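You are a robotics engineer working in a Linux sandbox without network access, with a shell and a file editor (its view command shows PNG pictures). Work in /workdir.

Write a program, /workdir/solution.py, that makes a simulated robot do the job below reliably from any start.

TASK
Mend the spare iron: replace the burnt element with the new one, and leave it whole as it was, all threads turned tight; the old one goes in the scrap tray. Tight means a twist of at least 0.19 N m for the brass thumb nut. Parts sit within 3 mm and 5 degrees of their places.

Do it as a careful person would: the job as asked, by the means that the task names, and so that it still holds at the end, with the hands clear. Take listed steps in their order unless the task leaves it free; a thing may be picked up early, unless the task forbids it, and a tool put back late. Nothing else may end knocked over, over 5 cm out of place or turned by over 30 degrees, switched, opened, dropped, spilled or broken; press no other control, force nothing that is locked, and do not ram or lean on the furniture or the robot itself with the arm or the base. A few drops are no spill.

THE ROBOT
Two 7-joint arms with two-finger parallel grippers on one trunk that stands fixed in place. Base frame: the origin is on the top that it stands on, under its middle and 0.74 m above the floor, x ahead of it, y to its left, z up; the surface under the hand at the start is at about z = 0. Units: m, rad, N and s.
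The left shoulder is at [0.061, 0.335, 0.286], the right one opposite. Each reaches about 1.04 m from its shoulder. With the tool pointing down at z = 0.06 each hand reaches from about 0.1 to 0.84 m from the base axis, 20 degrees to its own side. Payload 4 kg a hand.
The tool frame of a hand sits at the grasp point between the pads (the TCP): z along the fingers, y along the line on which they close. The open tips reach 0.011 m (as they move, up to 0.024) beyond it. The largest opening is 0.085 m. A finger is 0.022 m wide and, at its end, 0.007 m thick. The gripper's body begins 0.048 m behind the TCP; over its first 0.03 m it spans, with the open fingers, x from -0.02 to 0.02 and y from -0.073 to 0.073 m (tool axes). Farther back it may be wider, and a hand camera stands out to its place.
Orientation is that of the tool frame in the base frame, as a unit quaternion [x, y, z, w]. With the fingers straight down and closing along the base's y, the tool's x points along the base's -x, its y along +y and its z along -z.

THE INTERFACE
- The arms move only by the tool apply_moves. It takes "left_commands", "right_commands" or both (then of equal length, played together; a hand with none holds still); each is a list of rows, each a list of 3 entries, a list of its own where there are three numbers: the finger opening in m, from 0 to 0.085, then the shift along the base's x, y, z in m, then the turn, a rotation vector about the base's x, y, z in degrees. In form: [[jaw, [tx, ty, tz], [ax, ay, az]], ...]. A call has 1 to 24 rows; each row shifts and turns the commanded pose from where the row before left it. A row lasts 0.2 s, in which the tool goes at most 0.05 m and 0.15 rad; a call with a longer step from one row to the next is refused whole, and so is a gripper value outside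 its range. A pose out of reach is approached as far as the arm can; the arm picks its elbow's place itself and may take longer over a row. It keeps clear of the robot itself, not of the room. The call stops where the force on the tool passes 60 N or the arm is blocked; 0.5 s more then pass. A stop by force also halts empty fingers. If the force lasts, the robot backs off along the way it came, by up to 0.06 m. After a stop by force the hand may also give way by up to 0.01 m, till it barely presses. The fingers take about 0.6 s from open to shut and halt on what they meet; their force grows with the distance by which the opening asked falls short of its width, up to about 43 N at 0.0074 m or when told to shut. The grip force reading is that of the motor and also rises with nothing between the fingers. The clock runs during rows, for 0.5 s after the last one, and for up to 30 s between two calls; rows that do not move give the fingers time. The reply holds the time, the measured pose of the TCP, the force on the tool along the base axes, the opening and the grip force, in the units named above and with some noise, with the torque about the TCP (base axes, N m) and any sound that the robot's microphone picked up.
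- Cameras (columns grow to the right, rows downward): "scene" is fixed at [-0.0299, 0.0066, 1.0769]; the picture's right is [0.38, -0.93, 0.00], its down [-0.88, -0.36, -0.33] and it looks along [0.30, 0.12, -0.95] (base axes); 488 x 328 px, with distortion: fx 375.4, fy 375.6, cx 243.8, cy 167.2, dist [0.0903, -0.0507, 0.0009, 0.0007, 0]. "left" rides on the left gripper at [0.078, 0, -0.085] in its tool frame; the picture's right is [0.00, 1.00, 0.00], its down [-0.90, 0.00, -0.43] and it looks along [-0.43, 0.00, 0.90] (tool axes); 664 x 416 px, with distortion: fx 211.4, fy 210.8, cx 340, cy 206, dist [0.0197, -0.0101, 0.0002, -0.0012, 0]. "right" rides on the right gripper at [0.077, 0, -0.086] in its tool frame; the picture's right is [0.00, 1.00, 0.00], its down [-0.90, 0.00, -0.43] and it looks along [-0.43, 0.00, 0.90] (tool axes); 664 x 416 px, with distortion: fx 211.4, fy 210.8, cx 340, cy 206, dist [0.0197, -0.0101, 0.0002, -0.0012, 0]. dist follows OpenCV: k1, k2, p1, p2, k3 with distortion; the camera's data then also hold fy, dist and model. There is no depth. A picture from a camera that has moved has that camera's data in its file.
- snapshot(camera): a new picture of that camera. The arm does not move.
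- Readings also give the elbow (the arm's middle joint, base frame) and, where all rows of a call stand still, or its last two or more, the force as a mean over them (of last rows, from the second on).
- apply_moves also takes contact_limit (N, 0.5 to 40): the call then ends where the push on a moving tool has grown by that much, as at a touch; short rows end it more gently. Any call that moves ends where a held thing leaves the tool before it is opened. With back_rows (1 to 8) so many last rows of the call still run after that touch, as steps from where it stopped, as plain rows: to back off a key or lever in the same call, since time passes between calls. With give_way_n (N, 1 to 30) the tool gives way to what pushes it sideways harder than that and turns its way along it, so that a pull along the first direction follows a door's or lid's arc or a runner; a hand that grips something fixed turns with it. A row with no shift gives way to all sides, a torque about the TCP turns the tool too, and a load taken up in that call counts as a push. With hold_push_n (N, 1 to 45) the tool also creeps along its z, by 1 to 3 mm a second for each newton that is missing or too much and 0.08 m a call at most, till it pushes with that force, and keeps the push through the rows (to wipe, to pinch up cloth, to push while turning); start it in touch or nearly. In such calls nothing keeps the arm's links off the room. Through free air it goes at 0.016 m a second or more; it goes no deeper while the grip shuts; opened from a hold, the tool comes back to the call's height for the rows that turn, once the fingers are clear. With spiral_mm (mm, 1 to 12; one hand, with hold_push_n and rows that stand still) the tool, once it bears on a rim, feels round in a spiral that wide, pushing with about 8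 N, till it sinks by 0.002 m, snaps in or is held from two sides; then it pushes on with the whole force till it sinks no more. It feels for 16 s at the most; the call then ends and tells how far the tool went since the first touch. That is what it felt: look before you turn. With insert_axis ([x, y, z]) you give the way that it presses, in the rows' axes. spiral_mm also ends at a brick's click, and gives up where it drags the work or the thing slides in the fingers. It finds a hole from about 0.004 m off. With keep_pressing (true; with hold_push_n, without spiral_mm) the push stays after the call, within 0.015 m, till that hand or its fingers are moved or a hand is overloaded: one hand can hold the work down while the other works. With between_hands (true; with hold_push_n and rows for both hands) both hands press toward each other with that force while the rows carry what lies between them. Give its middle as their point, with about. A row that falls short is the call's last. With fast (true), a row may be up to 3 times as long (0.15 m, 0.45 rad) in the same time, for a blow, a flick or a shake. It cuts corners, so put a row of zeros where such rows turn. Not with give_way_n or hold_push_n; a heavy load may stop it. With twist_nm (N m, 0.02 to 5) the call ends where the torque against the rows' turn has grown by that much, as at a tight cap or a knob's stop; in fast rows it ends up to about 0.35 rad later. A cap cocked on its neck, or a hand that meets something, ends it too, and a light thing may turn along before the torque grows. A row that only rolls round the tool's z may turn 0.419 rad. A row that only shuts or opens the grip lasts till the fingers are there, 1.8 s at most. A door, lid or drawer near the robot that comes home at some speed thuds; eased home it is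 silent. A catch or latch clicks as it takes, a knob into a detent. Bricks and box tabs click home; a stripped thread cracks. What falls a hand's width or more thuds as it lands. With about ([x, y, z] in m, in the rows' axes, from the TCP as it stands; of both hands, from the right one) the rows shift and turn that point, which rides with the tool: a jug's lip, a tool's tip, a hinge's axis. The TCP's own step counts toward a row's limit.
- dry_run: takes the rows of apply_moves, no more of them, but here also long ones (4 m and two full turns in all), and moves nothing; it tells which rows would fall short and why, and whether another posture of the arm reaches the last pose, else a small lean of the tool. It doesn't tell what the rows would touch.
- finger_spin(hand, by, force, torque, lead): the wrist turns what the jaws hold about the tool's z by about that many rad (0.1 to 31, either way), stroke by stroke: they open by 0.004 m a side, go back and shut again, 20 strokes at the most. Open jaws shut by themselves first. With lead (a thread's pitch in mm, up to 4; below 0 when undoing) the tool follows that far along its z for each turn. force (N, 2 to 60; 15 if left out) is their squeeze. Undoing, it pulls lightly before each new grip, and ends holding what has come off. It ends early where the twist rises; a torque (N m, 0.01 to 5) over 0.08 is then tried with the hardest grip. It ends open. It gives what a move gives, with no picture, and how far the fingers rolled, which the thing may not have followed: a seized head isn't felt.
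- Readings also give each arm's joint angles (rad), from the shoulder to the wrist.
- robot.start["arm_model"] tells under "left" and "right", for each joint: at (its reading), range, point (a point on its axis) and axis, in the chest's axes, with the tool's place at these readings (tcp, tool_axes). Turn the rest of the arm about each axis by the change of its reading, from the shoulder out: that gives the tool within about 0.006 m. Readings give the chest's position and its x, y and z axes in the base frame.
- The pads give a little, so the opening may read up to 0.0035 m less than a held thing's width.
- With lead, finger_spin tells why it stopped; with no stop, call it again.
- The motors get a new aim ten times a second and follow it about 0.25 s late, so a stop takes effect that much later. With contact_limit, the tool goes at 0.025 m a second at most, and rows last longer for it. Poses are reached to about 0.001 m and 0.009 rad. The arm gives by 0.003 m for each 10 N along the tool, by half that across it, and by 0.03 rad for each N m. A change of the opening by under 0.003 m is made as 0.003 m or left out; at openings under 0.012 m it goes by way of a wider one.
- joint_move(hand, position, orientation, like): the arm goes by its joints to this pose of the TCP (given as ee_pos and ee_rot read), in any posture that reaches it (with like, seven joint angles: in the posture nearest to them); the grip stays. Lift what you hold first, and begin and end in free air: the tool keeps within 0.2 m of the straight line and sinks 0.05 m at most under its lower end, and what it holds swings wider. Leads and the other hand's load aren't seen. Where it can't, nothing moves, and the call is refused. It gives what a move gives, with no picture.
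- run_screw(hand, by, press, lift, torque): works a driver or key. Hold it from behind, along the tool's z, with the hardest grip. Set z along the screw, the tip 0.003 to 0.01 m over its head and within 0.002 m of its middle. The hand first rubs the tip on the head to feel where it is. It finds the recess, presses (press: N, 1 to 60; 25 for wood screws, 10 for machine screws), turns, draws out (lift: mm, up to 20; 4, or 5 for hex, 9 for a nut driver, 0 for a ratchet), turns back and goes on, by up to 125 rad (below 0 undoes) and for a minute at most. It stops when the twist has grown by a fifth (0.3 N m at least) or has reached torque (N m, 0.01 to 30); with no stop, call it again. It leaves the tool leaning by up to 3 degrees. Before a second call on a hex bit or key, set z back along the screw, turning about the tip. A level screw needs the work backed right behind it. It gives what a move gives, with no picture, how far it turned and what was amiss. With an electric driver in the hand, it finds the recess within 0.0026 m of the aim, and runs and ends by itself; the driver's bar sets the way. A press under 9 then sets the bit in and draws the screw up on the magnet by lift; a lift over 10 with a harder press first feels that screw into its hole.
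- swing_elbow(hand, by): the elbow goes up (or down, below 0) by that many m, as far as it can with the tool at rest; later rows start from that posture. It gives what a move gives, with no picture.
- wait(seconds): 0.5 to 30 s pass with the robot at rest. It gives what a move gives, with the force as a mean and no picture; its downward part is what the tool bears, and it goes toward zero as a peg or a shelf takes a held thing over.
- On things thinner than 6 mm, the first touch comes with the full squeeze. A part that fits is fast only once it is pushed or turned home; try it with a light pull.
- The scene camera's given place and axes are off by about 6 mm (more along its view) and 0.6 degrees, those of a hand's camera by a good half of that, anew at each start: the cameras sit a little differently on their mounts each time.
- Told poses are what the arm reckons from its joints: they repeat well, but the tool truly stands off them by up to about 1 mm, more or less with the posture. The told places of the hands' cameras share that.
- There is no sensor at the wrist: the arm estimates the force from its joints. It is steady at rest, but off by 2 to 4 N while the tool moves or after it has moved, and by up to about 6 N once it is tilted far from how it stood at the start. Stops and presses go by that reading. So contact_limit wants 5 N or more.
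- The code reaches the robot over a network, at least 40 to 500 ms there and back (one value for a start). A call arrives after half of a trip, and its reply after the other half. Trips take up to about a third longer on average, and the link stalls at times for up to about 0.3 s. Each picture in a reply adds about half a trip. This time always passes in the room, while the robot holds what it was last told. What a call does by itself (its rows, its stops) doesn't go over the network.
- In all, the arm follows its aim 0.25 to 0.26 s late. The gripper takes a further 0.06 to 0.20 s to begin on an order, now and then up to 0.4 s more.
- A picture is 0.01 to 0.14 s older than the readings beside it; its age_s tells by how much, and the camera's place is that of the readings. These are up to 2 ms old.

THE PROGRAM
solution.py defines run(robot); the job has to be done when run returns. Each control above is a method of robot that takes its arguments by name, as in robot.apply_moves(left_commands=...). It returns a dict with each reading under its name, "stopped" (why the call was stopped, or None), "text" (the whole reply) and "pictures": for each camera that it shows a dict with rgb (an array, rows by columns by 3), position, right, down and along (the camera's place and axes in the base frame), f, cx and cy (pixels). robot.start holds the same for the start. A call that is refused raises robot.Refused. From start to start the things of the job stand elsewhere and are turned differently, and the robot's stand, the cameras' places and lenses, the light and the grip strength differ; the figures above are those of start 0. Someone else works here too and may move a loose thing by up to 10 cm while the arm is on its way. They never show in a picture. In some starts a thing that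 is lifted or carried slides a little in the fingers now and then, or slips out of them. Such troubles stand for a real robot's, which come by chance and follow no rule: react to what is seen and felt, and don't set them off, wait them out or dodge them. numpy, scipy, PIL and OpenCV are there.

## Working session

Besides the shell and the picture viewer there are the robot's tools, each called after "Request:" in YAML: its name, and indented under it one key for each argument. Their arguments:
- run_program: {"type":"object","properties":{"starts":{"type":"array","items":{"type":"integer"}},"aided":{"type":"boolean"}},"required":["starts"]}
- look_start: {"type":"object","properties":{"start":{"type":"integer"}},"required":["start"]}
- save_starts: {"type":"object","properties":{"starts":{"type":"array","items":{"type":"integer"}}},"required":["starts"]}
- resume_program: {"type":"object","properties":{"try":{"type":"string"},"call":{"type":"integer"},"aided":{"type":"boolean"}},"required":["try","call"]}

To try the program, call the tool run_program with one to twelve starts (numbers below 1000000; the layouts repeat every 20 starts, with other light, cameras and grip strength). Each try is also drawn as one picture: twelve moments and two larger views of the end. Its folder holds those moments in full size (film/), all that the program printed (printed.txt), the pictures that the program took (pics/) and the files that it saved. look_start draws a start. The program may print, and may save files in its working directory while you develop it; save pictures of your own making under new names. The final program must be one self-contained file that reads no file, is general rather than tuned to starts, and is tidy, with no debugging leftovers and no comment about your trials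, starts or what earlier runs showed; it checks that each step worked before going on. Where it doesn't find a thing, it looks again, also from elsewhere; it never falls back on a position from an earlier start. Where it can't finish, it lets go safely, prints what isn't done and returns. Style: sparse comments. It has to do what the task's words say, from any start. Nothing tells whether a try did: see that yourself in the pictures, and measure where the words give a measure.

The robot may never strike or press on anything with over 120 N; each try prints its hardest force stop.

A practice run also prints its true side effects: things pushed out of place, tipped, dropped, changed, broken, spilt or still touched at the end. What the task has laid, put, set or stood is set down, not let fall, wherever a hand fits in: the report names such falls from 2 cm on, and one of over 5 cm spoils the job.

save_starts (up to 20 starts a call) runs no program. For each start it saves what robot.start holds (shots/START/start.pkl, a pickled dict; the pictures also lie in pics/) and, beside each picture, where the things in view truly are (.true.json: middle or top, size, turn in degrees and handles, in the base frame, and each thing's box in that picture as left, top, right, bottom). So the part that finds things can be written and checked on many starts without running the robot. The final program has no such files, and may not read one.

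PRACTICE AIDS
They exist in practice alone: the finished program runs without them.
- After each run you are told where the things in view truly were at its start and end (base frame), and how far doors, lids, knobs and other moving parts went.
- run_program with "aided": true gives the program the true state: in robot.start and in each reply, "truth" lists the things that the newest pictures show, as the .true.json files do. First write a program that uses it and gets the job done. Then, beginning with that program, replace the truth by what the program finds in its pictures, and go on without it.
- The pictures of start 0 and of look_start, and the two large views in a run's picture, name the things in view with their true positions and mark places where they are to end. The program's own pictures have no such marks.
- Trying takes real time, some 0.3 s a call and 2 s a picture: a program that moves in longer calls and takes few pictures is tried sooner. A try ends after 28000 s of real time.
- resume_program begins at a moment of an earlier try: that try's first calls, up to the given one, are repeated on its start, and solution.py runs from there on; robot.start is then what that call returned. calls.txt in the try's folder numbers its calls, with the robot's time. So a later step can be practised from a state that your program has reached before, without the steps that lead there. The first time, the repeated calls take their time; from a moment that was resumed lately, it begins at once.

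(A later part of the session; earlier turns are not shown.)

Request:
run_program:
  starts: [242,248,262,268,241,249,244,251,253,247,259,256]
  aided: true

```text
start 242: the program ran to its end; ended at 1043 s after 513 calls; force stops 0; side effects: none; picture: runs/037_start242/film.png
truly, at the start (base frame, m): new element middle [0.224, -0.479, 0.012], turned -149.0 degrees; iron cover middle [0.23, -0.128, 0.072], turned -90.0 degrees; brass thumb nut middle [0.23, -0.027, 0.064], turned -90.0 degrees; brass thumb nut middle [0.23, -0.208, 0.064], turned -90.0 degrees; scrap tray top [0.266, 0.213, 0.004], turned -104.0 degrees; soleplate middle [0.23, -0.128, 0.038], turned -90.0 degrees; iron leaflet middle [0.574, -0.162, 0.133], turned -90.0 degrees; rubber service mat middle [0.23, -0.13, 0.005], turned -90.0 degrees; scrap tray middle [0.266, 0.213, 0.014], turned -104.0 degrees
truly, at the end (base frame, m): iron cover middle [0.229, -0.127, 0.072], turned -90.0 degrees; brass thumb nut middle [0.229, -0.026, 0.064], turned -139.0 degrees; brass thumb nut middle [0.229, -0.207, 0.064], turned -147.0 degrees; burnt element middle [0.266, 0.213, 0.016], turned -104.0 degrees; scrap tray top [0.266, 0.213, 0.004], turned -104.0 degrees; rubber service mat middle [0.23, -0.13, 0.005], turned -90.0 degrees; soleplate middle [0.229, -0.128, 0.038], turned -90.0 degrees; striped t-shirt middle [0.168, -0.861, 0.032], its own corners (two of the hem, then the upper outer ends) [[0.089, -0.865, 0.001], [0.161, -0.857, 0.001], [0.217, -0.959, 0.001], [0.113, -0.784, 0.001]], the middle of its top edge [0.252, -0.883, 0.005], 20% lying open; iron leaflet middle [0.574, -0.162, 0.133], turned -90.0 degrees
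step 10 ok t 1039.7 calls 511
The iron is mended.

start 248: the program ran to its end; ended at 908 s after 522 calls; force stops 0; side effects: none; picture: runs/037_start248/film.png
truly, at the start (base frame, m): new element middle [0.273, -0.459, 0.012], turned -43.0 degrees; iron cover middle [0.23, -0.128, 0.072], turned -90.0 degrees; brass thumb nut middle [0.23, -0.027, 0.064], turned -90.0 degrees; brass thumb nut middle [0.23, -0.208, 0.064], turned -90.0 degrees; scrap tray top [0.233, 0.227, 0.004], turned -85.0 degrees; iron leaflet middle [0.574, -0.13, 0.133], turned -90.0 degrees
truly, at the end (base frame, m): iron cover middle [0.232, -0.128, 0.072], turned -89.0 degrees; brass thumb nut middle [0.231, -0.027, 0.064], turned -139.0 degrees; brass thumb nut middle [0.233, -0.208, 0.064], turned -146.0 degrees; burnt element middle [0.233, 0.228, 0.016], turned -85.0 degrees; scrap tray top [0.233, 0.227, 0.004], turned -85.0 degrees; rubber service mat middle [0.231, -0.13, 0.005], turned -90.0 degrees; soleplate middle [0.232, -0.128, 0.038], turned -89.0 degrees; striped t-shirt middle [0.168, -0.861, 0.032], its own corners (two of the hem, then the upper outer ends) [[0.089, -0.865, 0.001], [0.161, -0.857, 0.001], [0.217, -0.959, 0.001], [0.113, -0.784, 0.001]], the middle of its top edge [0.252, -0.883, 0.005], 20% lying open; iron leaflet middle [0.574, -0.13, 0.133], turned -90.0 degrees
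step 10 ok t 905.6 calls 520
The iron is mended.

start 262: the program ran to its end; ended at 997 s after 563 calls; force stops 0; side effects: none; picture: runs/037_start262/film.png
truly, at the start (base frame, m): new element middle [0.224, -0.479, 0.012], turned -148.0 degrees; iron cover middle [0.23, -0.128, 0.072], turned -90.0 degrees; brass thumb nut middle [0.23, -0.027, 0.064], turned -90.0 degrees; brass thumb nut middle [0.23, -0.208, 0.064], turned -90.0 degrees; scrap tray top [0.266, 0.213, 0.004], turned -104.0 degrees; iron leaflet middle [0.574, -0.162, 0.133], turned -90.0 degrees; soleplate middle [0.23, -0.128, 0.038], turned -90.0 degrees; rubber service mat middle [0.23, -0.13, 0.005], turned -90.0 degrees
truly, at the end (base frame, m): iron cover middle [0.228, -0.124, 0.072], turned -90.0 degrees; brass thumb nut middle [0.228, -0.023, 0.064], turned -142.0 degrees; brass thumb nut middle [0.228, -0.204, 0.064], turned -150.0 degrees; burnt element middle [0.266, 0.213, 0.016], turned -105.0 degrees; scrap tray top [0.266, 0.213, 0.004], turned -104.0 degrees; rubber service mat middle [0.229, -0.128, 0.005], turned -90.0 degrees; soleplate middle [0.228, -0.124, 0.038], turned -90.0 degrees; striped t-shirt middle [0.168, -0.861, 0.032], its own corners (two of the hem, then the upper outer ends) [[0.089, -0.865, 0.001], [0.161, -0.857, 0.001], [0.218, -0.959, 0.001], [0.114, -0.784, 0.001]], the middle of its top edge [0.252, -0.883, 0.005], 20% lying open; iron leaflet middle [0.574, -0.162, 0.133], turned -90.0 degrees
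Trying to fit the pressure plate: the pressure plate does not go down.
step 10 ok t 994.9 calls 561
The iron is mended.

start 268: the program ran to its end; ended at 988 s after 515 calls; force stops 0; side effects: none; picture: runs/037_start268/film.png
truly, at the start (base frame, m): new element middle [0.273, -0.459, 0.012], turned -43.0 degrees; iron cover middle [0.23, -0.128, 0.072], turned -90.0 degrees; brass thumb nut middle [0.23, -0.027, 0.064], turned -90.0 degrees; brass thumb nut middle [0.23, -0.208, 0.064], turned -90.0 degrees; scrap tray top [0.233, 0.227, 0.004], turned -85.0 degrees; iron leaflet middle [0.574, -0.13, 0.133], turned -90.0 degrees; soleplate middle [0.23, -0.128, 0.038], turned -90.0 degrees; rubber service mat middle [0.23, -0.13, 0.005], turned -90.0 degrees
truly, at the end (base frame, m): iron cover middle [0.231, -0.127, 0.072], turned -90.0 degrees; brass thumb nut middle [0.231, -0.026, 0.064], turned -142.0 degrees; brass thumb nut middle [0.23, -0.207, 0.064], turned -148.0 degrees; burnt element middle [0.232, 0.228, 0.016], turned -85.0 degrees; rubber service mat middle [0.23, -0.13, 0.005], turned -90.0 degrees; soleplate middle [0.23, -0.128, 0.038], turned -90.0 degrees; striped t-shirt middle [0.168, -0.861, 0.032], its own corners (two of the hem, then the upper outer ends) [[0.089, -0.865, 0.001], [0.161, -0.857, 0.001], [0.218, -0.959, 0.001], [0.114, -0.784, 0.001]], the middle of its top edge [0.252, -0.883, 0.005], 20% lying open; iron leaflet middle [0.574, -0.13, 0.133], turned -90.0 degrees
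step 10 ok t 985.8 calls 513
The iron is mended.

start 241: the program ran to its end; ended at 1092 s after 607 calls; force stops 0; side effects: none; picture: runs/037_start241/film.png
truly, at the start (base frame, m): new element middle [0.311, -0.454, 0.012], turned -21.0 degrees; iron cover middle [0.28, -0.128, 0.072], turned -90.0 degrees; brass thumb nut middle [0.28, -0.027, 0.064], turned -90.0 degrees; brass thumb nut middle [0.28, -0.208, 0.064], turned -90.0 degrees; scrap tray top [0.295, 0.229, 0.004], turned -107.0 degrees; iron leaflet middle [0.63, -0.149, 0.133], turned -91.0 degrees; soleplate middle [0.28, -0.128, 0.038], turned -90.0 degrees; scrap tray middle [0.295, 0.229, 0.014], turned -107.0 degrees; rubber service mat middle [0.28, -0.13, 0.005], turned -90.0 degrees
truly, at the end (base frame, m): iron cover middle [0.279, -0.127, 0.072], turned -91.0 degrees; brass thumb nut middle [0.28, -0.026, 0.064], turned -148.0 degrees; brass thumb nut middle [0.278, -0.207, 0.064], turned -148.0 degrees; burnt element middle [0.295, 0.229, 0.016], turned 73.0 degrees; scrap tray top [0.295, 0.229, 0.004], turned -107.0 degrees; rubber service mat middle [0.28, -0.129, 0.005], turned -90.0 degrees; soleplate middle [0.279, -0.127, 0.038], turned -91.0 degrees; striped t-shirt middle [0.218, -0.861, 0.032], its own corners (two of the hem, then the upper outer ends) [[0.139, -0.865, 0.001], [0.211, -0.857, 0.001], [0.267, -0.959, 0.001], [0.163, -0.784, 0.001]], the middle of its top edge [0.302, -0.883, 0.005], 20% lying open; iron leaflet middle [0.63, -0.149, 0.133], turned -91.0 degrees
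Trying to fit the cover: the cover does not go onto the studs.
step 10 ok t 1089.5 calls 605
The iron is mended.

start 249: the program ran to its end; ended at 944 s after 508 calls; force stops 0; side effects: none; picture: runs/037_start249/film.png
truly, at the start (base frame, m): new element middle [0.318, -0.365, 0.012], turned -45.0 degrees; iron cover middle [0.28, -0.078, 0.072], turned -90.0 degrees; brass thumb nut middle [0.28, 0.023, 0.064], turned -90.0 degrees; brass thumb nut middle [0.28, -0.158, 0.064], turned -90.0 degrees; scrap tray top [0.311, 0.262, 0.004], turned -82.0 degrees; iron leaflet middle [0.615, -0.101, 0.133], turned -87.0 degrees; soleplate middle [0.28, -0.078, 0.038], turned -90.0 degrees; rubber service mat middle [0.28, -0.08, 0.005], turned -90.0 degrees; scrap tray middle [0.311, 0.262, 0.014], turned -82.0 degrees
truly, at the end (base frame, m): iron cover middle [0.277, -0.079, 0.072], turned -90.0 degrees; brass thumb nut middle [0.278, 0.022, 0.064], turned -145.0 degrees; brass thumb nut middle [0.277, -0.159, 0.064], turned -143.0 degrees; burnt element middle [0.311, 0.261, 0.016], turned 98.0 degrees; scrap tray top [0.311, 0.262, 0.004], turned -82.0 degrees; rubber service mat middle [0.279, -0.08, 0.005], turned -90.0 degrees; soleplate middle [0.278, -0.08, 0.038], turned -90.0 degrees; striped t-shirt middle [0.218, -0.811, 0.032], its own corners (two of the hem, then the upper outer ends) [[0.139, -0.815, 0.001], [0.211, -0.807, 0.001], [0.268, -0.909, 0.001], [0.164, -0.734, 0.001]], the middle of its top edge [0.302, -0.833, 0.005], 20% lying open; iron leaflet middle [0.615, -0.101, 0.133], turned -87.0 degrees
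step 10 ok t 940.8 calls 506
The iron is mended.

start 244: the program ran to its end; ended at 1074 s after 504 calls; force stops 0; side effects: none; picture: runs/037_start244/film.png
truly, at the start (base frame, m): new element middle [0.352, -0.299, 0.012], turned -27.0 degrees; iron cover middle [0.28, 0.072, 0.072], turned -90.0 degrees; brass thumb nut middle [0.28, 0.173, 0.064], turned -90.0 degrees; brass thumb nut middle [0.28, -0.008, 0.064], turned -90.0 degrees; scrap tray top [0.252, 0.43, 0.004], turned -76.0 degrees; iron leaflet middle [0.622, 0.043, 0.133], turned -90.0 degrees; rubber service mat middle [0.28, 0.07, 0.005], turned -90.0 degrees; soleplate middle [0.28, 0.072, 0.038], turned -90.0 degrees; scrap tray middle [0.252, 0.43, 0.014], turned -76.0 degrees
truly, at the end (base frame, m): iron cover middle [0.279, 0.071, 0.072], turned -90.0 degrees; brass thumb nut middle [0.28, 0.173, 0.064], turned 111.0 degrees; brass thumb nut middle [0.28, -0.008, 0.064], turned 114.0 degrees; burnt element middle [0.253, 0.431, 0.016], turned 104.0 degrees; scrap tray top [0.252, 0.43, 0.004], turned -76.0 degrees; rubber service mat middle [0.28, 0.07, 0.005], turned -90.0 degrees; soleplate middle [0.28, 0.071, 0.038], turned -90.0 degrees; scrap tray middle [0.252, 0.43, 0.014], turned -76.0 degrees; iron leaflet middle [0.622, 0.043, 0.133], turned -90.0 degrees
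step 10 ok t 1070.8 calls 502
The iron is mended.

start 251: the program ran to its end; ended at 943 s after 530 calls; force stops 0; side effects: none; picture: runs/037_start251/film.png
truly, at the start (base frame, m): new element middle [0.26, -0.255, 0.012], turned -108.0 degrees; iron cover middle [0.23, 0.072, 0.072], turned -90.0 degrees; brass thumb nut middle [0.23, 0.173, 0.064], turned -90.0 degrees; brass thumb nut middle [0.23, -0.008, 0.064], turned -90.0 degrees; scrap tray top [0.277, 0.432, 0.004], turned -74.0 degrees; iron leaflet middle [0.573, 0.081, 0.133], turned -92.0 degrees; scrap tray middle [0.277, 0.432, 0.014], turned -74.0 degrees; soleplate middle [0.23, 0.072, 0.038], turned -90.0 degrees; rubber service mat middle [0.23, 0.07, 0.005], turned -90.0 degrees
truly, at the end (base frame, m): iron cover middle [0.23, 0.071, 0.072], turned -91.0 degrees; brass thumb nut middle [0.231, 0.173, 0.064], turned 159.0 degrees; brass thumb nut middle [0.227, -0.008, 0.064], turned -179.0 degrees; burnt element middle [0.277, 0.432, 0.016], turned -73.0 degrees; scrap tray top [0.277, 0.432, 0.004], turned -74.0 degrees; rubber service mat middle [0.23, 0.07, 0.005], turned -90.0 degrees; soleplate middle [0.229, 0.072, 0.038], turned -91.0 degrees; scrap tray middle [0.277, 0.432, 0.014], turned -74.0 degrees; iron leaflet middle [0.573, 0.081, 0.133], turned -92.0 degrees
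step 10 ok t 940.9 calls 528
The iron is mended.

start 253: the program ran to its end; ended at 1182 s after 549 calls; force stops 0; side effects: none; picture: runs/037_start253/film.png
truly, at the start (base frame, m): new element middle [0.309, -0.385, 0.012], turned -94.0 degrees; iron cover middle [0.28, -0.028, 0.072], turned -90.0 degrees; brass thumb nut middle [0.28, 0.073, 0.064], turned -90.0 degrees; brass thumb nut middle [0.28, -0.108, 0.064], turned -90.0 degrees; scrap tray top [0.309, 0.318, 0.004], turned -102.0 degrees; iron leaflet middle [0.626, 0.019, 0.133], turned -91.0 degrees; scrap tray middle [0.309, 0.318, 0.014], turned -102.0 degrees; soleplate middle [0.28, -0.028, 0.038], turned -90.0 degrees; rubber service mat middle [0.28, -0.03, 0.005], turned -90.0 degrees
truly, at the end (base frame, m): iron cover middle [0.278, -0.028, 0.072], turned -90.0 degrees; brass thumb nut middle [0.278, -0.107, 0.064], turned -138.0 degrees; burnt element middle [0.31, 0.318, 0.016], turned -102.0 degrees; scrap tray top [0.309, 0.318, 0.004], turned -102.0 degrees; rubber service mat middle [0.279, -0.029, 0.005], turned -90.0 degrees; soleplate middle [0.278, -0.027, 0.038], turned -90.0 degrees; striped t-shirt middle [0.218, -0.761, 0.032], its own corners (two of the hem, then the upper outer ends) [[0.139, -0.765, 0.001], [0.211, -0.757, 0.001], [0.267, -0.859, 0.001], [0.163, -0.684, 0.001]], the middle of its top edge [0.302, -0.783, 0.005], 20% lying open; iron leaflet middle [0.626, 0.019, 0.133], turned -91.0 degrees
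Trying to screw the heel nut on tight: the heel nut slipped.
step 10 ok t 1178.3 calls 547
The iron is mended.

start 247: the program ran to its end; ended at 1030 s after 526 calls; force stops 0; side effects: none; picture: runs/037_start247/film.png
truly, at the start (base frame, m): new element middle [0.306, -0.262, 0.012], turned -12.0 degrees; iron cover middle [0.23, 0.022, 0.072], turned -90.0 degrees; brass thumb nut middle [0.23, 0.123, 0.064], turned -90.0 degrees; brass thumb nut middle [0.23, -0.058, 0.064], turned -90.0 degrees; scrap tray top [0.252, 0.375, 0.004], turned -107.0 degrees; iron leaflet middle [0.568, -0.008, 0.133], turned -91.0 degrees; soleplate middle [0.23, 0.022, 0.038], turned -90.0 degrees; rubber service mat middle [0.23, 0.02, 0.005], turned -90.0 degrees; scrap tray middle [0.252, 0.375, 0.014], turned -107.0 degrees
truly, at the end (base frame, m): iron cover middle [0.229, 0.019, 0.072], turned -90.0 degrees; brass thumb nut middle [0.229, 0.12, 0.064], turned 112.0 degrees; brass thumb nut middle [0.229, -0.061, 0.064], turned 160.0 degrees; burnt element middle [0.252, 0.376, 0.016], turned 73.0 degrees; scrap tray top [0.252, 0.375, 0.004], turned -107.0 degrees; soleplate middle [0.229, 0.019, 0.038], turned -90.0 degrees; rubber service mat middle [0.23, 0.02, 0.005], turned -90.0 degrees; iron leaflet middle [0.568, -0.008, 0.133], turned -91.0 degrees; scrap tray middle [0.252, 0.375, 0.014], turned -107.0 degrees
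step 10 ok t 1027.5 calls 524
The iron is mended.

start 259: the program ran to its end; ended at 986 s after 573 calls; force stops 0; side effects: none; picture: runs/037_start259/film.png
truly, at the start (base frame, m): new element middle [0.322, -0.356, 0.012], turned 17.0 degrees; iron cover middle [0.28, -0.028, 0.072], turned -90.0 degrees; brass thumb nut middle [0.28, 0.073, 0.064], turned -90.0 degrees; brass thumb nut middle [0.28, -0.108, 0.064], turned -90.0 degrees; scrap tray top [0.263, 0.325, 0.004], turned -99.0 degrees; iron leaflet middle [0.616, -0.014, 0.133], turned -86.0 degrees; scrap tray middle [0.263, 0.325, 0.014], turned -99.0 degrees; rubber service mat middle [0.28, -0.03, 0.005], turned -90.0 degrees; soleplate middle [0.28, -0.028, 0.038], turned -90.0 degrees
truly, at the end (base frame, m): pressure plate middle [0.28, -0.031, 0.036], turned -90.0 degrees; iron cover middle [0.279, -0.033, 0.072], turned -90.0 degrees; brass thumb nut middle [0.279, 0.069, 0.064], turned -119.0 degrees; brass thumb nut middle [0.28, -0.112, 0.064], turned -154.0 degrees; burnt element middle [0.263, 0.325, 0.016], turned 81.0 degrees; scrap tray top [0.263, 0.325, 0.004], turned -99.0 degrees; soleplate middle [0.279, -0.033, 0.038], turned -90.0 degrees; rubber service mat middle [0.28, -0.032, 0.005], turned -90.0 degrees; iron leaflet middle [0.616, -0.014, 0.133], turned -86.0 degrees; scrap tray middle [0.263, 0.325, 0.014], turned -99.0 degrees
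step 10 ok t 983.1 calls 571
The iron is mended.

start 256: the program ran to its end; ended at 856 s after 512 calls; force stops 0; side effects: none; picture: runs/037_start256/film.png
truly, at the start (base frame, m): new element middle [0.273, -0.253, 0.012], turned 41.0 degrees; iron cover middle [0.28, 0.022, 0.072], turned -90.0 degrees; brass thumb nut middle [0.28, 0.123, 0.064], turned -90.0 degrees; brass thumb nut middle [0.28, -0.058, 0.064], turned -90.0 degrees; scrap tray top [0.316, 0.377, 0.004], turned -105.0 degrees; soleplate middle [0.28, 0.022, 0.038], turned -90.0 degrees; rubber service mat middle [0.28, 0.02, 0.005], turned -90.0 degrees; scrap tray middle [0.316, 0.377, 0.014], turned -105.0 degrees; iron leaflet middle [0.628, 0.04, 0.133], turned -91.0 degrees
truly, at the end (base frame, m): iron cover middle [0.283, 0.027, 0.072], turned -91.0 degrees; brass thumb nut middle [0.286, 0.128, 0.064], turned -178.0 degrees; brass thumb nut middle [0.283, -0.053, 0.064], turned 137.0 degrees; burnt element middle [0.315, 0.375, 0.016], turned -105.0 degrees; rubber service mat middle [0.281, 0.022, 0.005], turned -90.0 degrees; soleplate middle [0.284, 0.027, 0.038], turned -91.0 degrees; striped t-shirt middle [0.218, -0.711, 0.032], its own corners (two of the hem, then the upper outer ends) [[0.139, -0.715, 0.001], [0.211, -0.707, 0.001], [0.267, -0.809, 0.001], [0.163, -0.634, 0.001]], the middle of its top edge [0.302, -0.733, 0.005], 20% lying open; iron leaflet middle [0.628, 0.04, 0.133], turned -91.0 degrees
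step 10 ok t 853.4 calls 510
The iron is mended.
```

```bash
cd /workdir; ls; ls src dev; wc -l src/*.py; ls runs | tail -15
```

```text
build.py
dev
pics
runs
shots
solution.py
src
start0
v
dev:
base.py
bundle.py
cL0.npy
cR0.npy
cal0.py
cal1.py
calall.py
e1.py
e2.py
e3.py
e31.py
e32.py
e33.py
e4.py
e5.py
e6.py
e7.py
e8.py
e9.py
ed.py
end.py
f1.py
f2.py
f3.py
f4.py
f5.py
h1.py
h2.py
h3.pkl
h3.py
h3v.py
j1.py
lg.sh
lib.py
m1.py
m2.py
m3.py
m4.py
m5.py
m6.py
m7.py
m8.py
mont.py
mounts.pkl
n1.py
n10.py
n9.py
pl.py
pv.py
q1.py
q2.py
q3.py
q4.py
q5.py
q6.py
q7.py
q8.py
r1.py
r2.py
s1.py
s2.py
sol_033.py
src_024
src_025
src_027
src_028
src_032
t1.py
t2.py
t3.py
t4.py
t5.py
t6.py
tail.py
tips.pkl
tools.py
vis0.py
x_head.py

src:
a_head.py
b_view.py
c_parts.py
d_find.py
e_arm.py
f_bench.py
g_job.py
   75 src/a_head.py
  218 src/b_view.py
  145 src/c_parts.py
  188 src/d_find.py
  290 src/e_arm.py
  511 src/f_bench.py
  343 src/g_job.py
 1770 total
036_start236
036_start237
036_start238
037_start241
037_start242
037_start244
037_start247
037_start248
037_start249
037_start251
037_start253
037_start256
037_start259
037_start262
037_start268
```

```bash
cd /workdir; cat src/a_head.py src/b_view.py src/c_parts.py
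```

```text
"""Replaces the burnt element of the spare iron and screws the iron together again."""
import collections
import copy
import functools
import itertools

import cv2
import numpy as np
from scipy.spatial.transform import Rotation, Slerp

MM = 0.001
UP = np.array([0.0, 0.0, 1.0])


class Trouble(Exception):
    """A step did not work."""


def unit(v):
    return v / (np.linalg.norm(v, axis=-1, keepdims=True) + 1e-12)


def wrap(degrees):
    return (degrees + 180) % 360 - 180


def rot(vector):
    return cv2.Rodrigues(np.asarray(vector, float))[0]


def rotvec(R):
    return Rotation.from_matrix(R).as_rotvec()


def rot_z(degrees):
    return rot(UP * np.radians(degrees))


def rot_y(degrees):
    return rot([0, np.radians(degrees), 0])


class Pose:
    def __init__(self, p, R=None, yaw=0.0):
        self.p = np.array(p, float)
        self.R = rot_z(yaw) if R is None else R

    def __matmul__(self, other):
        return Pose(self.at(other.p), self.R @ other.R)

    def at(self, points):
        return np.asarray(points, float) @ self.R.T + self.p

    def inv(self):
        return Pose(-self.R.T @ self.p, self.R.T)

    def moved(self, shift):
        return Pose(self.p + shift, self.R)

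    def at_height(self, z):
        return Pose([self.p[0], self.p[1], z], self.R)

    def turned(self, degrees):
        return Pose(self.p, rot_z(degrees) @ self.R)

    def level(self, z):
        return Pose([self.p[0], self.p[1], z], yaw=self.yaw)

    @property
    def yaw(self):
        return np.degrees(np.arctan2(-self.R[0, 1], self.R[1, 1]))

    @property
    def tilt(self):
        return np.degrees(np.arccos(np.clip(self.R[2, 2], -1, 1)))


# ---------------------------------------------------------------- pictures

class View:
    """A hand camera's picture, with the correction of the camera's mount."""

    def __init__(self, picture, tool, opening, mount):
        self.rgb = picture['rgb']
        self.light = (self.rgb.astype(np.float32) / 255) ** 2.2
        self.focal = np.array([picture['f'], picture['fy']])
        self.middle = np.array([picture['cx'], picture['cy']])
        self.dist = np.array(picture['dist'], float)
        u, _, vt = np.linalg.svd(np.array([picture[k] for k in ('right', 'down', 'along')], float).T)
        self.told = Pose(picture['position'], u @ vt)
        self.tool, self.opening = tool, opening
        self.set_mount(mount)

    def set_mount(self, mount):
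        self.camera = self.told @ Pose(mount[:3], rot(mount[3:]))
        self.mask = np.pad(np.full(np.subtract(self.rgb.shape[:2], 6), 255, np.uint8), 3)
        self.mask = self.without(self.tool.at(body) for body in gripper_bodies(self.opening)).mask

    def without(self, bodies):
        """The same view with these convex bodies masked out."""
        view = copy.copy(self)
        view.mask = self.mask.copy()
        for body in bodies:
            body = body[(body - self.camera.p) @ self.camera.R[:, 2] > 0.005]
            if len(body) > 2:
                corners = self.project(body, clip=False).clip(-5000, 5000)
                cv2.fillConvexPoly(view.mask, cv2.convexHull(corners.round().astype(np.int32)), 0)
        return view

    def project(self, points, clip=True):
        d = (points - self.camera.p) @ self.camera.R
        depth = np.maximum(d[..., 2], 1e-3)
        x, y = d[..., 0] / depth, d[..., 1] / depth
        k1, k2, p1, p2, k3 = self.dist
        r2 = np.minimum(x * x + y * y, 4.5)
        k = 1 + r2 * (k1 + r2 * (k2 + r2 * k3))
        uv = np.stack([x * k + 2 * p1 * x * y + p2 * (r2 + 2 * x * x),
                       y * k + 2 * p2 * x * y + p1 * (r2 + 2 * y * y)], -1) * self.focal + self.middle
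        return np.where((r2 >= 4.5)[..., None], -1e3, uv) if clip else uv

    def sample(self, image, uv, how=cv2.INTER_LINEAR):
        uv = np.asarray(uv, np.float32)
        if uv.ndim == 2:
            return cv2.remap(image, uv[None], None, how)[0]
        return cv2.remap(image, uv, None, how)

    def shows(self, uv):
        return self.sample(self.mask, uv, cv2.INTER_NEAREST) > 0

    def from_above(self, z, middle, reach, step):
        """The plane at height z as a map: columns run along x, rows along y."""
        ticks = np.arange(-reach, reach + step / 2, step)
        x, y = np.meshgrid(middle[0] + ticks, middle[1] + ticks)
        points = np.stack([x, y, np.full_like(x, z)], -1)
        uv = self.project(points)
        return self.sample(self.rgb, uv, cv2.INTER_CUBIC).astype(np.float32), self.shows(uv), points


def gripper_bodies(opening):
    """Boxes in the tool frame that enclose the gripper."""
    def slab(*sections):
        return np.array([[x, y, z] for half, near, far, z in sections for x in (-half, half) for y in (near, far)])

    gap, tip = opening / 2, tip_length(opening)
    palm = slab((0.008, -0.04, 0.04, -0.048), (0.033, -0.04, 0.04, -0.068))
    finger = [slab((0.011, gap, gap + 0.008, tip), (0.011, gap, gap + 0.009, tip - 0.038)),
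              slab((0.008, gap + 0.006, gap + 0.013, tip - 0.018), (0.013, gap + 0.005, gap + 0.026, tip - 0.05)),
              slab((0.018, gap + 0.003, gap + 0.024, tip - 0.047), (0.018, 0.008, 0.06, -0.085))]
    return [palm] + [link * [1, side, 1] for side in (1, -1) for link in finger]


def tip_length(opening):
    return 0.0245 - 0.0135 * (opening / 0.085) ** 2.5


class Shape:
    """Points along a thing's edges and dark lines. With green, only edges that are green inside count."""

    FIELDS = 'points', 'tangents', 'sign', 'line', 'facing', 'slant', 'radius'

    def __init__(self, *strokes, green=False):
        self.green = green
        for name, columns in zip(self.FIELDS, zip(*strokes)):
            setattr(self, name, np.concatenate(columns))

    def turned(self, R):
        shape = copy.copy(self)
        shape.points, shape.tangents, shape.facing = self.points @ R.T, self.tangents @ R.T, self.facing @ R.T
        return shape

    def seen_from(self, view, pose, index=slice(None)):
        points, tangents = pose.at(self.points[index]), self.tangents[index] @ pose.R.T
        return points + self.radius[index, None] * unit(np.cross(tangents, view.camera.p - points)), tangents


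def stroke(corners, z, step=3, closed=True, sign=0, line=False, side=0, up=0, slant=0.0, trim=0.0, radius=0.0):
    """Edge points along a polygon in mm.

    sign is 1 where an anticlockwise polygon is dark inside. side 1 keeps the edges that face away from
    the camera, -1 those that face it; up 1 keeps them when seen from above, -1 from below, and more
    steeply than the slant. With a radius, the polygon is the axis of a rod.
    """
    corners = np.array([(*c, z)[:3] for c in corners], float)
    points, tangents = [], []
    for a, b in zip(corners, np.roll(corners, -1, 0) if closed else corners[1:]):
        length = np.linalg.norm(b - a)
        count = max(1, round(length * (1 - 2 * trim) / step))
        share = trim + (1 - 2 * trim) * (np.arange(count) + 0.5) / count
        points.append(a + (b - a) * share[:, None])
        tangents.append(np.tile((b - a) / length, (count, 1)))
    points, tangents = np.vstack(points) * MM, np.vstack(tangents)
    each = np.ones(len(points))
    facing = np.cross(UP, tangents) * side + UP * up
    return points, tangents, each * sign, each * line > 0, facing, each * slant, each * radius * MM


def circle(x, y, radius, count=16):
    a = np.arange(count) * 2 * np.pi / count
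    return np.stack([np.cos(a), np.sin(a)], 1) * radius / np.cos(np.pi / count) + [x, y]


def box(x0, x1, y0, y1):
    return [(x0, y0), (x1, y0), (x1, y1), (x0, y1)]


def trace(view, shape, pose, reach):
    """Searches across each point of the shape for its edge or line in the picture."""
    points, tangents = shape.seen_from(view, pose)
    uv = view.project(points)
    along = unit(view.project(points + 1e-4 * tangents) - uv)
    across = along[:, ::-1] * [-1, 1]
    seen = view.shows(uv) & view.shows(uv + 2 * across) & view.shows(uv - 2 * across)
    seen &= np.sum(unit(view.camera.p - points) * (shape.facing @ pose.R.T), 1) >= shape.slant
    index = np.flatnonzero(seen)
    if not len(index):
        return index, np.zeros((0, 2)), np.zeros((0, 2)), np.zeros(0)
    uv, along, across = uv[index], along[index], across[index]
    offsets = np.arange(-reach - 2, reach + 2.25, 0.5)
    spots = uv[:, None] + across[:, None] * offsets[:, None]
    profile = sum(view.sample(view.light, spots + k * along[:, None], cv2.INTER_CUBIC) for k in (-1, 0, 1)) / 3
    profile /= (profile.mean((1, 2), keepdims=True).clip(0) + 0.004) ** 0.55
    slope = profile[:, 4:-2] - profile[:, 2:-4]
    sign = shape.sign[index, None]
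    response = np.linalg.norm(slope, axis=2) * (slope[..., 0] * sign >= 0)
    if shape.green:
        green = np.log((profile[..., 1].clip(0) + 0.01) / (profile[..., 0].clip(0) + 0.01))
        response *= green[:, :-6] - green[:, 6:] > 0.35
    grey = profile.mean(2)
    valley = np.minimum(grey[:, 6:], grey[:, :-6]) + (grey[:, 6:] + grey[:, :-6]) / 2 - 2 * grey[:, 3:-3]
    response = np.where(shape.line[index, None], valley, response) * view.shows(spots[:, 3:-3])
    before, here, after = response[:, :-2], response[:, 1:-1], response[:, 2:]
    offsets = offsets[4:-4]
    best = np.argmax(here * ((here >= before) & (here > after)) / (1 + (offsets / reach * 1.5) ** 2), 1)
    a, b, c = (r[np.arange(len(best)), best] for r in (before, here, after))
    peak = (b >= a) & (b > c)
    shift = offsets[best] + 0.25 * (a - c) / np.minimum(a - 2 * b + c, -1e-9) * peak
    return index, uv + across * shift[:, None], across, np.clip((b - 0.015) / 0.06, 0, 1) * peak


def misses(view, shape, pose, traced):
    index, found, across, _ = traced
    return np.sum((view.project(shape.seen_from(view, pose, index)[0]) - found) * across, 1)


def solve(residuals, size, prior, scale):
    """Gauss-Newton with Cauchy weights; residuals(x) gives misses and their weights."""
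    x = np.zeros(size)
    miss, weight = residuals(x)
    jacobian = np.stack([(residuals(x + 1e-6 * e)[0] - miss) / 1e-6 for e in np.eye(size)], 1)
    offset, spread = prior
    for _ in range(8):
        w = weight / (1 + ((miss + jacobian @ x) / scale) ** 2) / (1 + scale ** 2)
        x = -np.linalg.solve(jacobian.T @ (jacobian * w[:, None]) + np.diag(spread ** -2.0),
                             jacobian.T @ (w * miss) + offset / spread ** 2)
    return x


class Fit(collections.namedtuple('Fit', 'pose met shown', defaults=(None, 0.0, 0.0))):
    """A shape's pose, the share of its visible edges that were met, and the share that is visible."""

    def sure(self, least=0.58):
        return self.met > least and self.shown > 0.11


def best_of(fits):
    return max(fits, key=lambda result: result.met, default=Fit())


def fit(views, shape, pose, spread, reaches=(6, 4, 3, 2, 2)):
    """Moves the shape onto its edges. spread: freedom along and about its axes in mm and degrees."""
    spread = np.array(spread, float) * ([MM] * 3 + [np.pi / 180] * 3)
    middle = shape.points.mean(0)
    start, total = pose, np.zeros(6)

    def placed(x):
        turn = rot(x[3:])
        return start @ Pose(middle + x[:3] - turn @ middle, turn)

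    for reach in reaches:
        traces = [trace(view, shape, pose, reach) for view in views]
        weight = np.concatenate([t[3] for t in traces])
        if weight.sum() < 6:
            return Fit(pose)

        def residuals(x):
            trial = placed(total + x)
            return np.concatenate([misses(v, shape, trial, t) for v, t in zip(views, traces)]), weight

        total = total + solve(residuals, 6, (total, spread), reach / 5)
        pose = placed(total)
    miss, _ = residuals(np.zeros(6))
    met = np.mean((abs(miss) < 0.7) * np.minimum(1, 2 * weight))
    return Fit(pose, met, len(weight) / len(shape.points) / len(views))


# ---------------------------------------------------------------- the parts
# Their sizes are in mm from the heel hole, x toward the nose, z up from the underside.

SPAN = 181
HOLES = np.array([[0, 0, 0], [SPAN * MM, 0, 0]])
TRAY_FLOOR, MAT_TOP, SOLE_TOP, SHANK_TOP, THREAD_TOP, STUD_TOP = 0.004, 0.009, 0.0202, 0.053, 0.063, 0.067


def half_width(x, heel, tip, half):
    widest = heel + 0.3 * (tip - heel)
    back = np.clip(widest - x, 0, None) / (widest - heel)
    front = np.clip(x - widest, 0, None) / (tip - widest)
    return half * (1 - 0.1 * back ** 2 - front ** 2.2)


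def outline(heel, tip, half, cut=0):
    x = np.linspace(heel, tip - cut, 41)
    y = half_width(x, heel, tip, half)
    return list(zip(x, -y))[:-1] + list(zip(x, y))[::-1]


def sheet(z, radius):
    return [stroke(outline(-12, 210, 47.5), z, step=4, side=1)] + [
        stroke(circle(x, 0, radius, 12), z, side=1) for x in (0, SPAN)]


def wires():
    k = np.arange(20)
    x = -5.07 + 4.01 * k
    y = np.where(k % 2, 7.7, half_width(x, -12, 210, 47.5) - 4.3)
    return [stroke(list(zip(x[run], side * y[run])), 3, step=5, closed=False, line=True, trim=0.25)
            for side in (1, -1) for run in (slice(7), slice(15, None))]


def pins():
    return [stroke(circle(37.6, y, 2.1, 12), 23.5, sign=1) for y in (-6, 6)]


def raised(corners, low, high, closed=True):
    return [stroke(corners, z, step=2, closed=closed, sign=1, side=side, trim=0.1)
            for z, side in ((low, -1), (high, 1))]


def rod(a, b, radius, sign=0):
    return [stroke(ends, 0, step=2, closed=False, sign=sign, radius=radius) for ends in ((a, b), (b, a))]


def cover_edges():
    top, bevel = outline(-12.4, 212, 47.5), outline(-16, 215, 51.1)
    return [stroke(top[12:-12], 36, step=4, closed=False, side=1), stroke([top[-1], top[0]], 36, closed=False),
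            stroke(bevel[-14:] + bevel[:14], 31.5, step=4, closed=False, side=1),
            *raised(box(18.9, 47, 21.9, 42), 36, 38.6),
            *raised([(48, 16), (37, 16), (37, -16), (48, -16)], 36, 39, closed=False),
            stroke(circle(43, -33, 4.1, 12), 36), stroke(circle(0, 0, 3.7, 12), 36),
            *(stroke(circle(x, 32, 1.8, 6), 39.5, sign=-1) for x in (26, 40))]


def handle_edges():
    """The handle's outline as the hand that holds it sees it."""
    bend = np.array([122.5, 0, 80])
    ways = [0.01 * np.array([np.cos(a), np.sin(a), 0]) for a in np.radians(np.arange(15, 166, 15))]
    return rod((68, 0, 85), (82, 0, 85), 12.1, 1) + [
        stroke([bend - way, bend + way], 0, closed=False, sign=1, radius=12.1) for way in ways]


def prism(corners, low, high):
    return np.array([(x, y, z) for z in (low, high) for x, y in corners]) * MM


class Part:
    """What a thing looks like and how it is held.

    Its patches, at the height face, pass the test named by colour, and a rim round them does not.
    The fingers take its last body, their tips ending at grip; held off its middle, it may tip and hang lower
    by sag. On the iron its underside rests at seat, and the studs enter its holes at entry.
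    """

    def __init__(self, name, shape, footprint, top, colour, face, patches=None, rim=10, held=None, bodies=(),
                 grip=(0, 0, 0), seat=0.0, entry=0):
        self.name, self.shape, self.held = name, shape, held or shape
        self.bodies = [prism(footprint, 0, top), *bodies]
        self.footprint = self.bodies[0][:len(footprint)]
        self.middle = (self.footprint.max(0) + self.footprint.min(0)) / 2
        self.border = stroke(footprint, 0, step=6)[0][::2]
        self.spots = np.vstack([self.border, (self.border[::2] + self.middle) / 2, self.footprint[len(footprint) // 2]])
        self.radius = np.linalg.norm(self.footprint - self.middle, axis=1).max()
        self.colour, self.face, self.rim = colour, face * MM, rim * MM
        self.patches = [np.array([(x, y, 0) for x, y in patch]) * MM for patch in patches or [footprint]]
        self.grip, self.seat, self.entry = np.array(grip) * MM, seat, entry * MM
        self.sag = abs(self.grip - self.middle)[0] / 2

    def at(self, pose, swell=0.0):
        return [pose.at(body + swell * unit(body - body.mean(0))) for body in self.bodies]

    def girth(self, grip):
        """How wide the fingers find it in this grip."""
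        return np.ptp(self.bodies[-1] @ grip.R[:, 1])


def frame(x, y, width, low, high):
    """Four bars along the inside of a rectangle."""
    bars = (-x, x, y - width, y), (x - width, x, -y, y)
    return [prism(side * np.array(box(*bar)), low, high) for bar in bars for side in (1, -1)]


def element(name):
    return Part(name, Shape(*sheet(3, 3.75), *wires(), *pins()), outline(-12, 210, 47.5), 3, 'not bare', 3,
                rim=20, bodies=[prism(box(28, 46, -12, 12), 3, 25)], grip=(37, 0, 5), seat=SOLE_TOP)


def nut(name):
    """A knurled head on a narrow collar."""
    rim, hole = circle(0, 0, 12.15, 32), circle(0, 0, 3.3, 20)
    shape = Shape(stroke(rim, 14, up=1, slant=0.25), stroke(hole, 14, sign=1, up=1, slant=0.3),
                  stroke(rim, 4, up=-1, slant=0.25), stroke(hole, 0, sign=-1, up=-1, slant=0.3),
                  *rod((0, 0, 4), (0, 0, 14), 12.15), stroke(circle(0, 0, 7), 0, side=-1, up=-1.3),
                  *(stroke(circle(0, 0, 12.15, 20), z, side=-1) for z in (4, 14)))
    return Part(name, shape, circle(0, 0, 12.15), 14, 'brass', 12, grip=(0, 0, 4), seat=0.057)


MAT = Part('mat', Shape(stroke(box(-150, 150, -75, 75), 8.2, step=5, sign=1, side=1), green=True),
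           box(-150, 150, -75, 75), 9, 'green', 8.2, rim=15,
           patches=[box(-150, -126, -75, 75), box(126, 150, -75, 75), box(-150, 150, -75, -58), box(-150, 150, 58, 75)])
TRAY = Part('scrap tray', Shape(stroke(box(-135, 135, -72.5, 72.5), 28, step=5, side=1, trim=0.08)),
            box(-135, 135, -72.5, 72.5), 4, 'red', 24, rim=15, bodies=frame(135, 72.5, 5, 0, 28))
SOLE = Shape(stroke(outline(-21.1, 226.8, 56.9, 6)[1:-1], 0, step=4, closed=False, side=1),
             stroke([(-21.1, 45), (-21.1, -45)], 0, step=4, closed=False, side=1))
SOLE_BODIES = [prism(outline(-21.1, 226.8, 56.9), -11, 0), *(prism(circle(x, 0, 4), 0, 47) for x in (0, SPAN))]
MAT_RIM = frame(152, 77, 4, 5, 9)
WINDOW = box(25.3, 48.3, -14, 14)
COVER_BAR = prism(box(40, 140, -13, 13), 65, 98)
BLOCK = Shape(stroke([(30, -12), (46.3, -12), (46.3, 12), (30, 12)], 22, step=2, closed=False, trim=0.1), *pins())
BURNT, NEW = element('burnt element'), element('new element')
PLATE = Part('pressure plate',
             Shape(*sheet(8, 4.1), stroke(WINDOW, 8, step=2, side=-1), stroke(WINDOW, 0, step=4, side=1)),
             outline(-12, 210, 47.5), 8, 'not bare', 8, rim=20, bodies=[prism(box(62, 114, -6, 6), 8, 26)],
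             grip=(88, 0, 12), seat=SOLE_TOP + 0.003)
COVER = Part('cover', Shape(*cover_edges(), stroke(circle(SPAN, 0, 3.7, 12), 36)), outline(-20, 223, 55.5), 36,
             'not bare', 25, rim=20, held=Shape(*cover_edges(), *handle_edges()),
             bodies=[prism(box(37, 143, -12, 12), 36, 100)], grip=(90.3, 0, 69), seat=0.022, entry=25)
NUTS = nut('heel nut'), nut('nose nut')
NUT_WIDTH, NUT_HEAD = 0.024, 0.009 * UP
NUT_BODIES = prism(circle(0, 0, 11.7), 4, 14), prism(circle(0, 0, 6.7), 0, 4)
```

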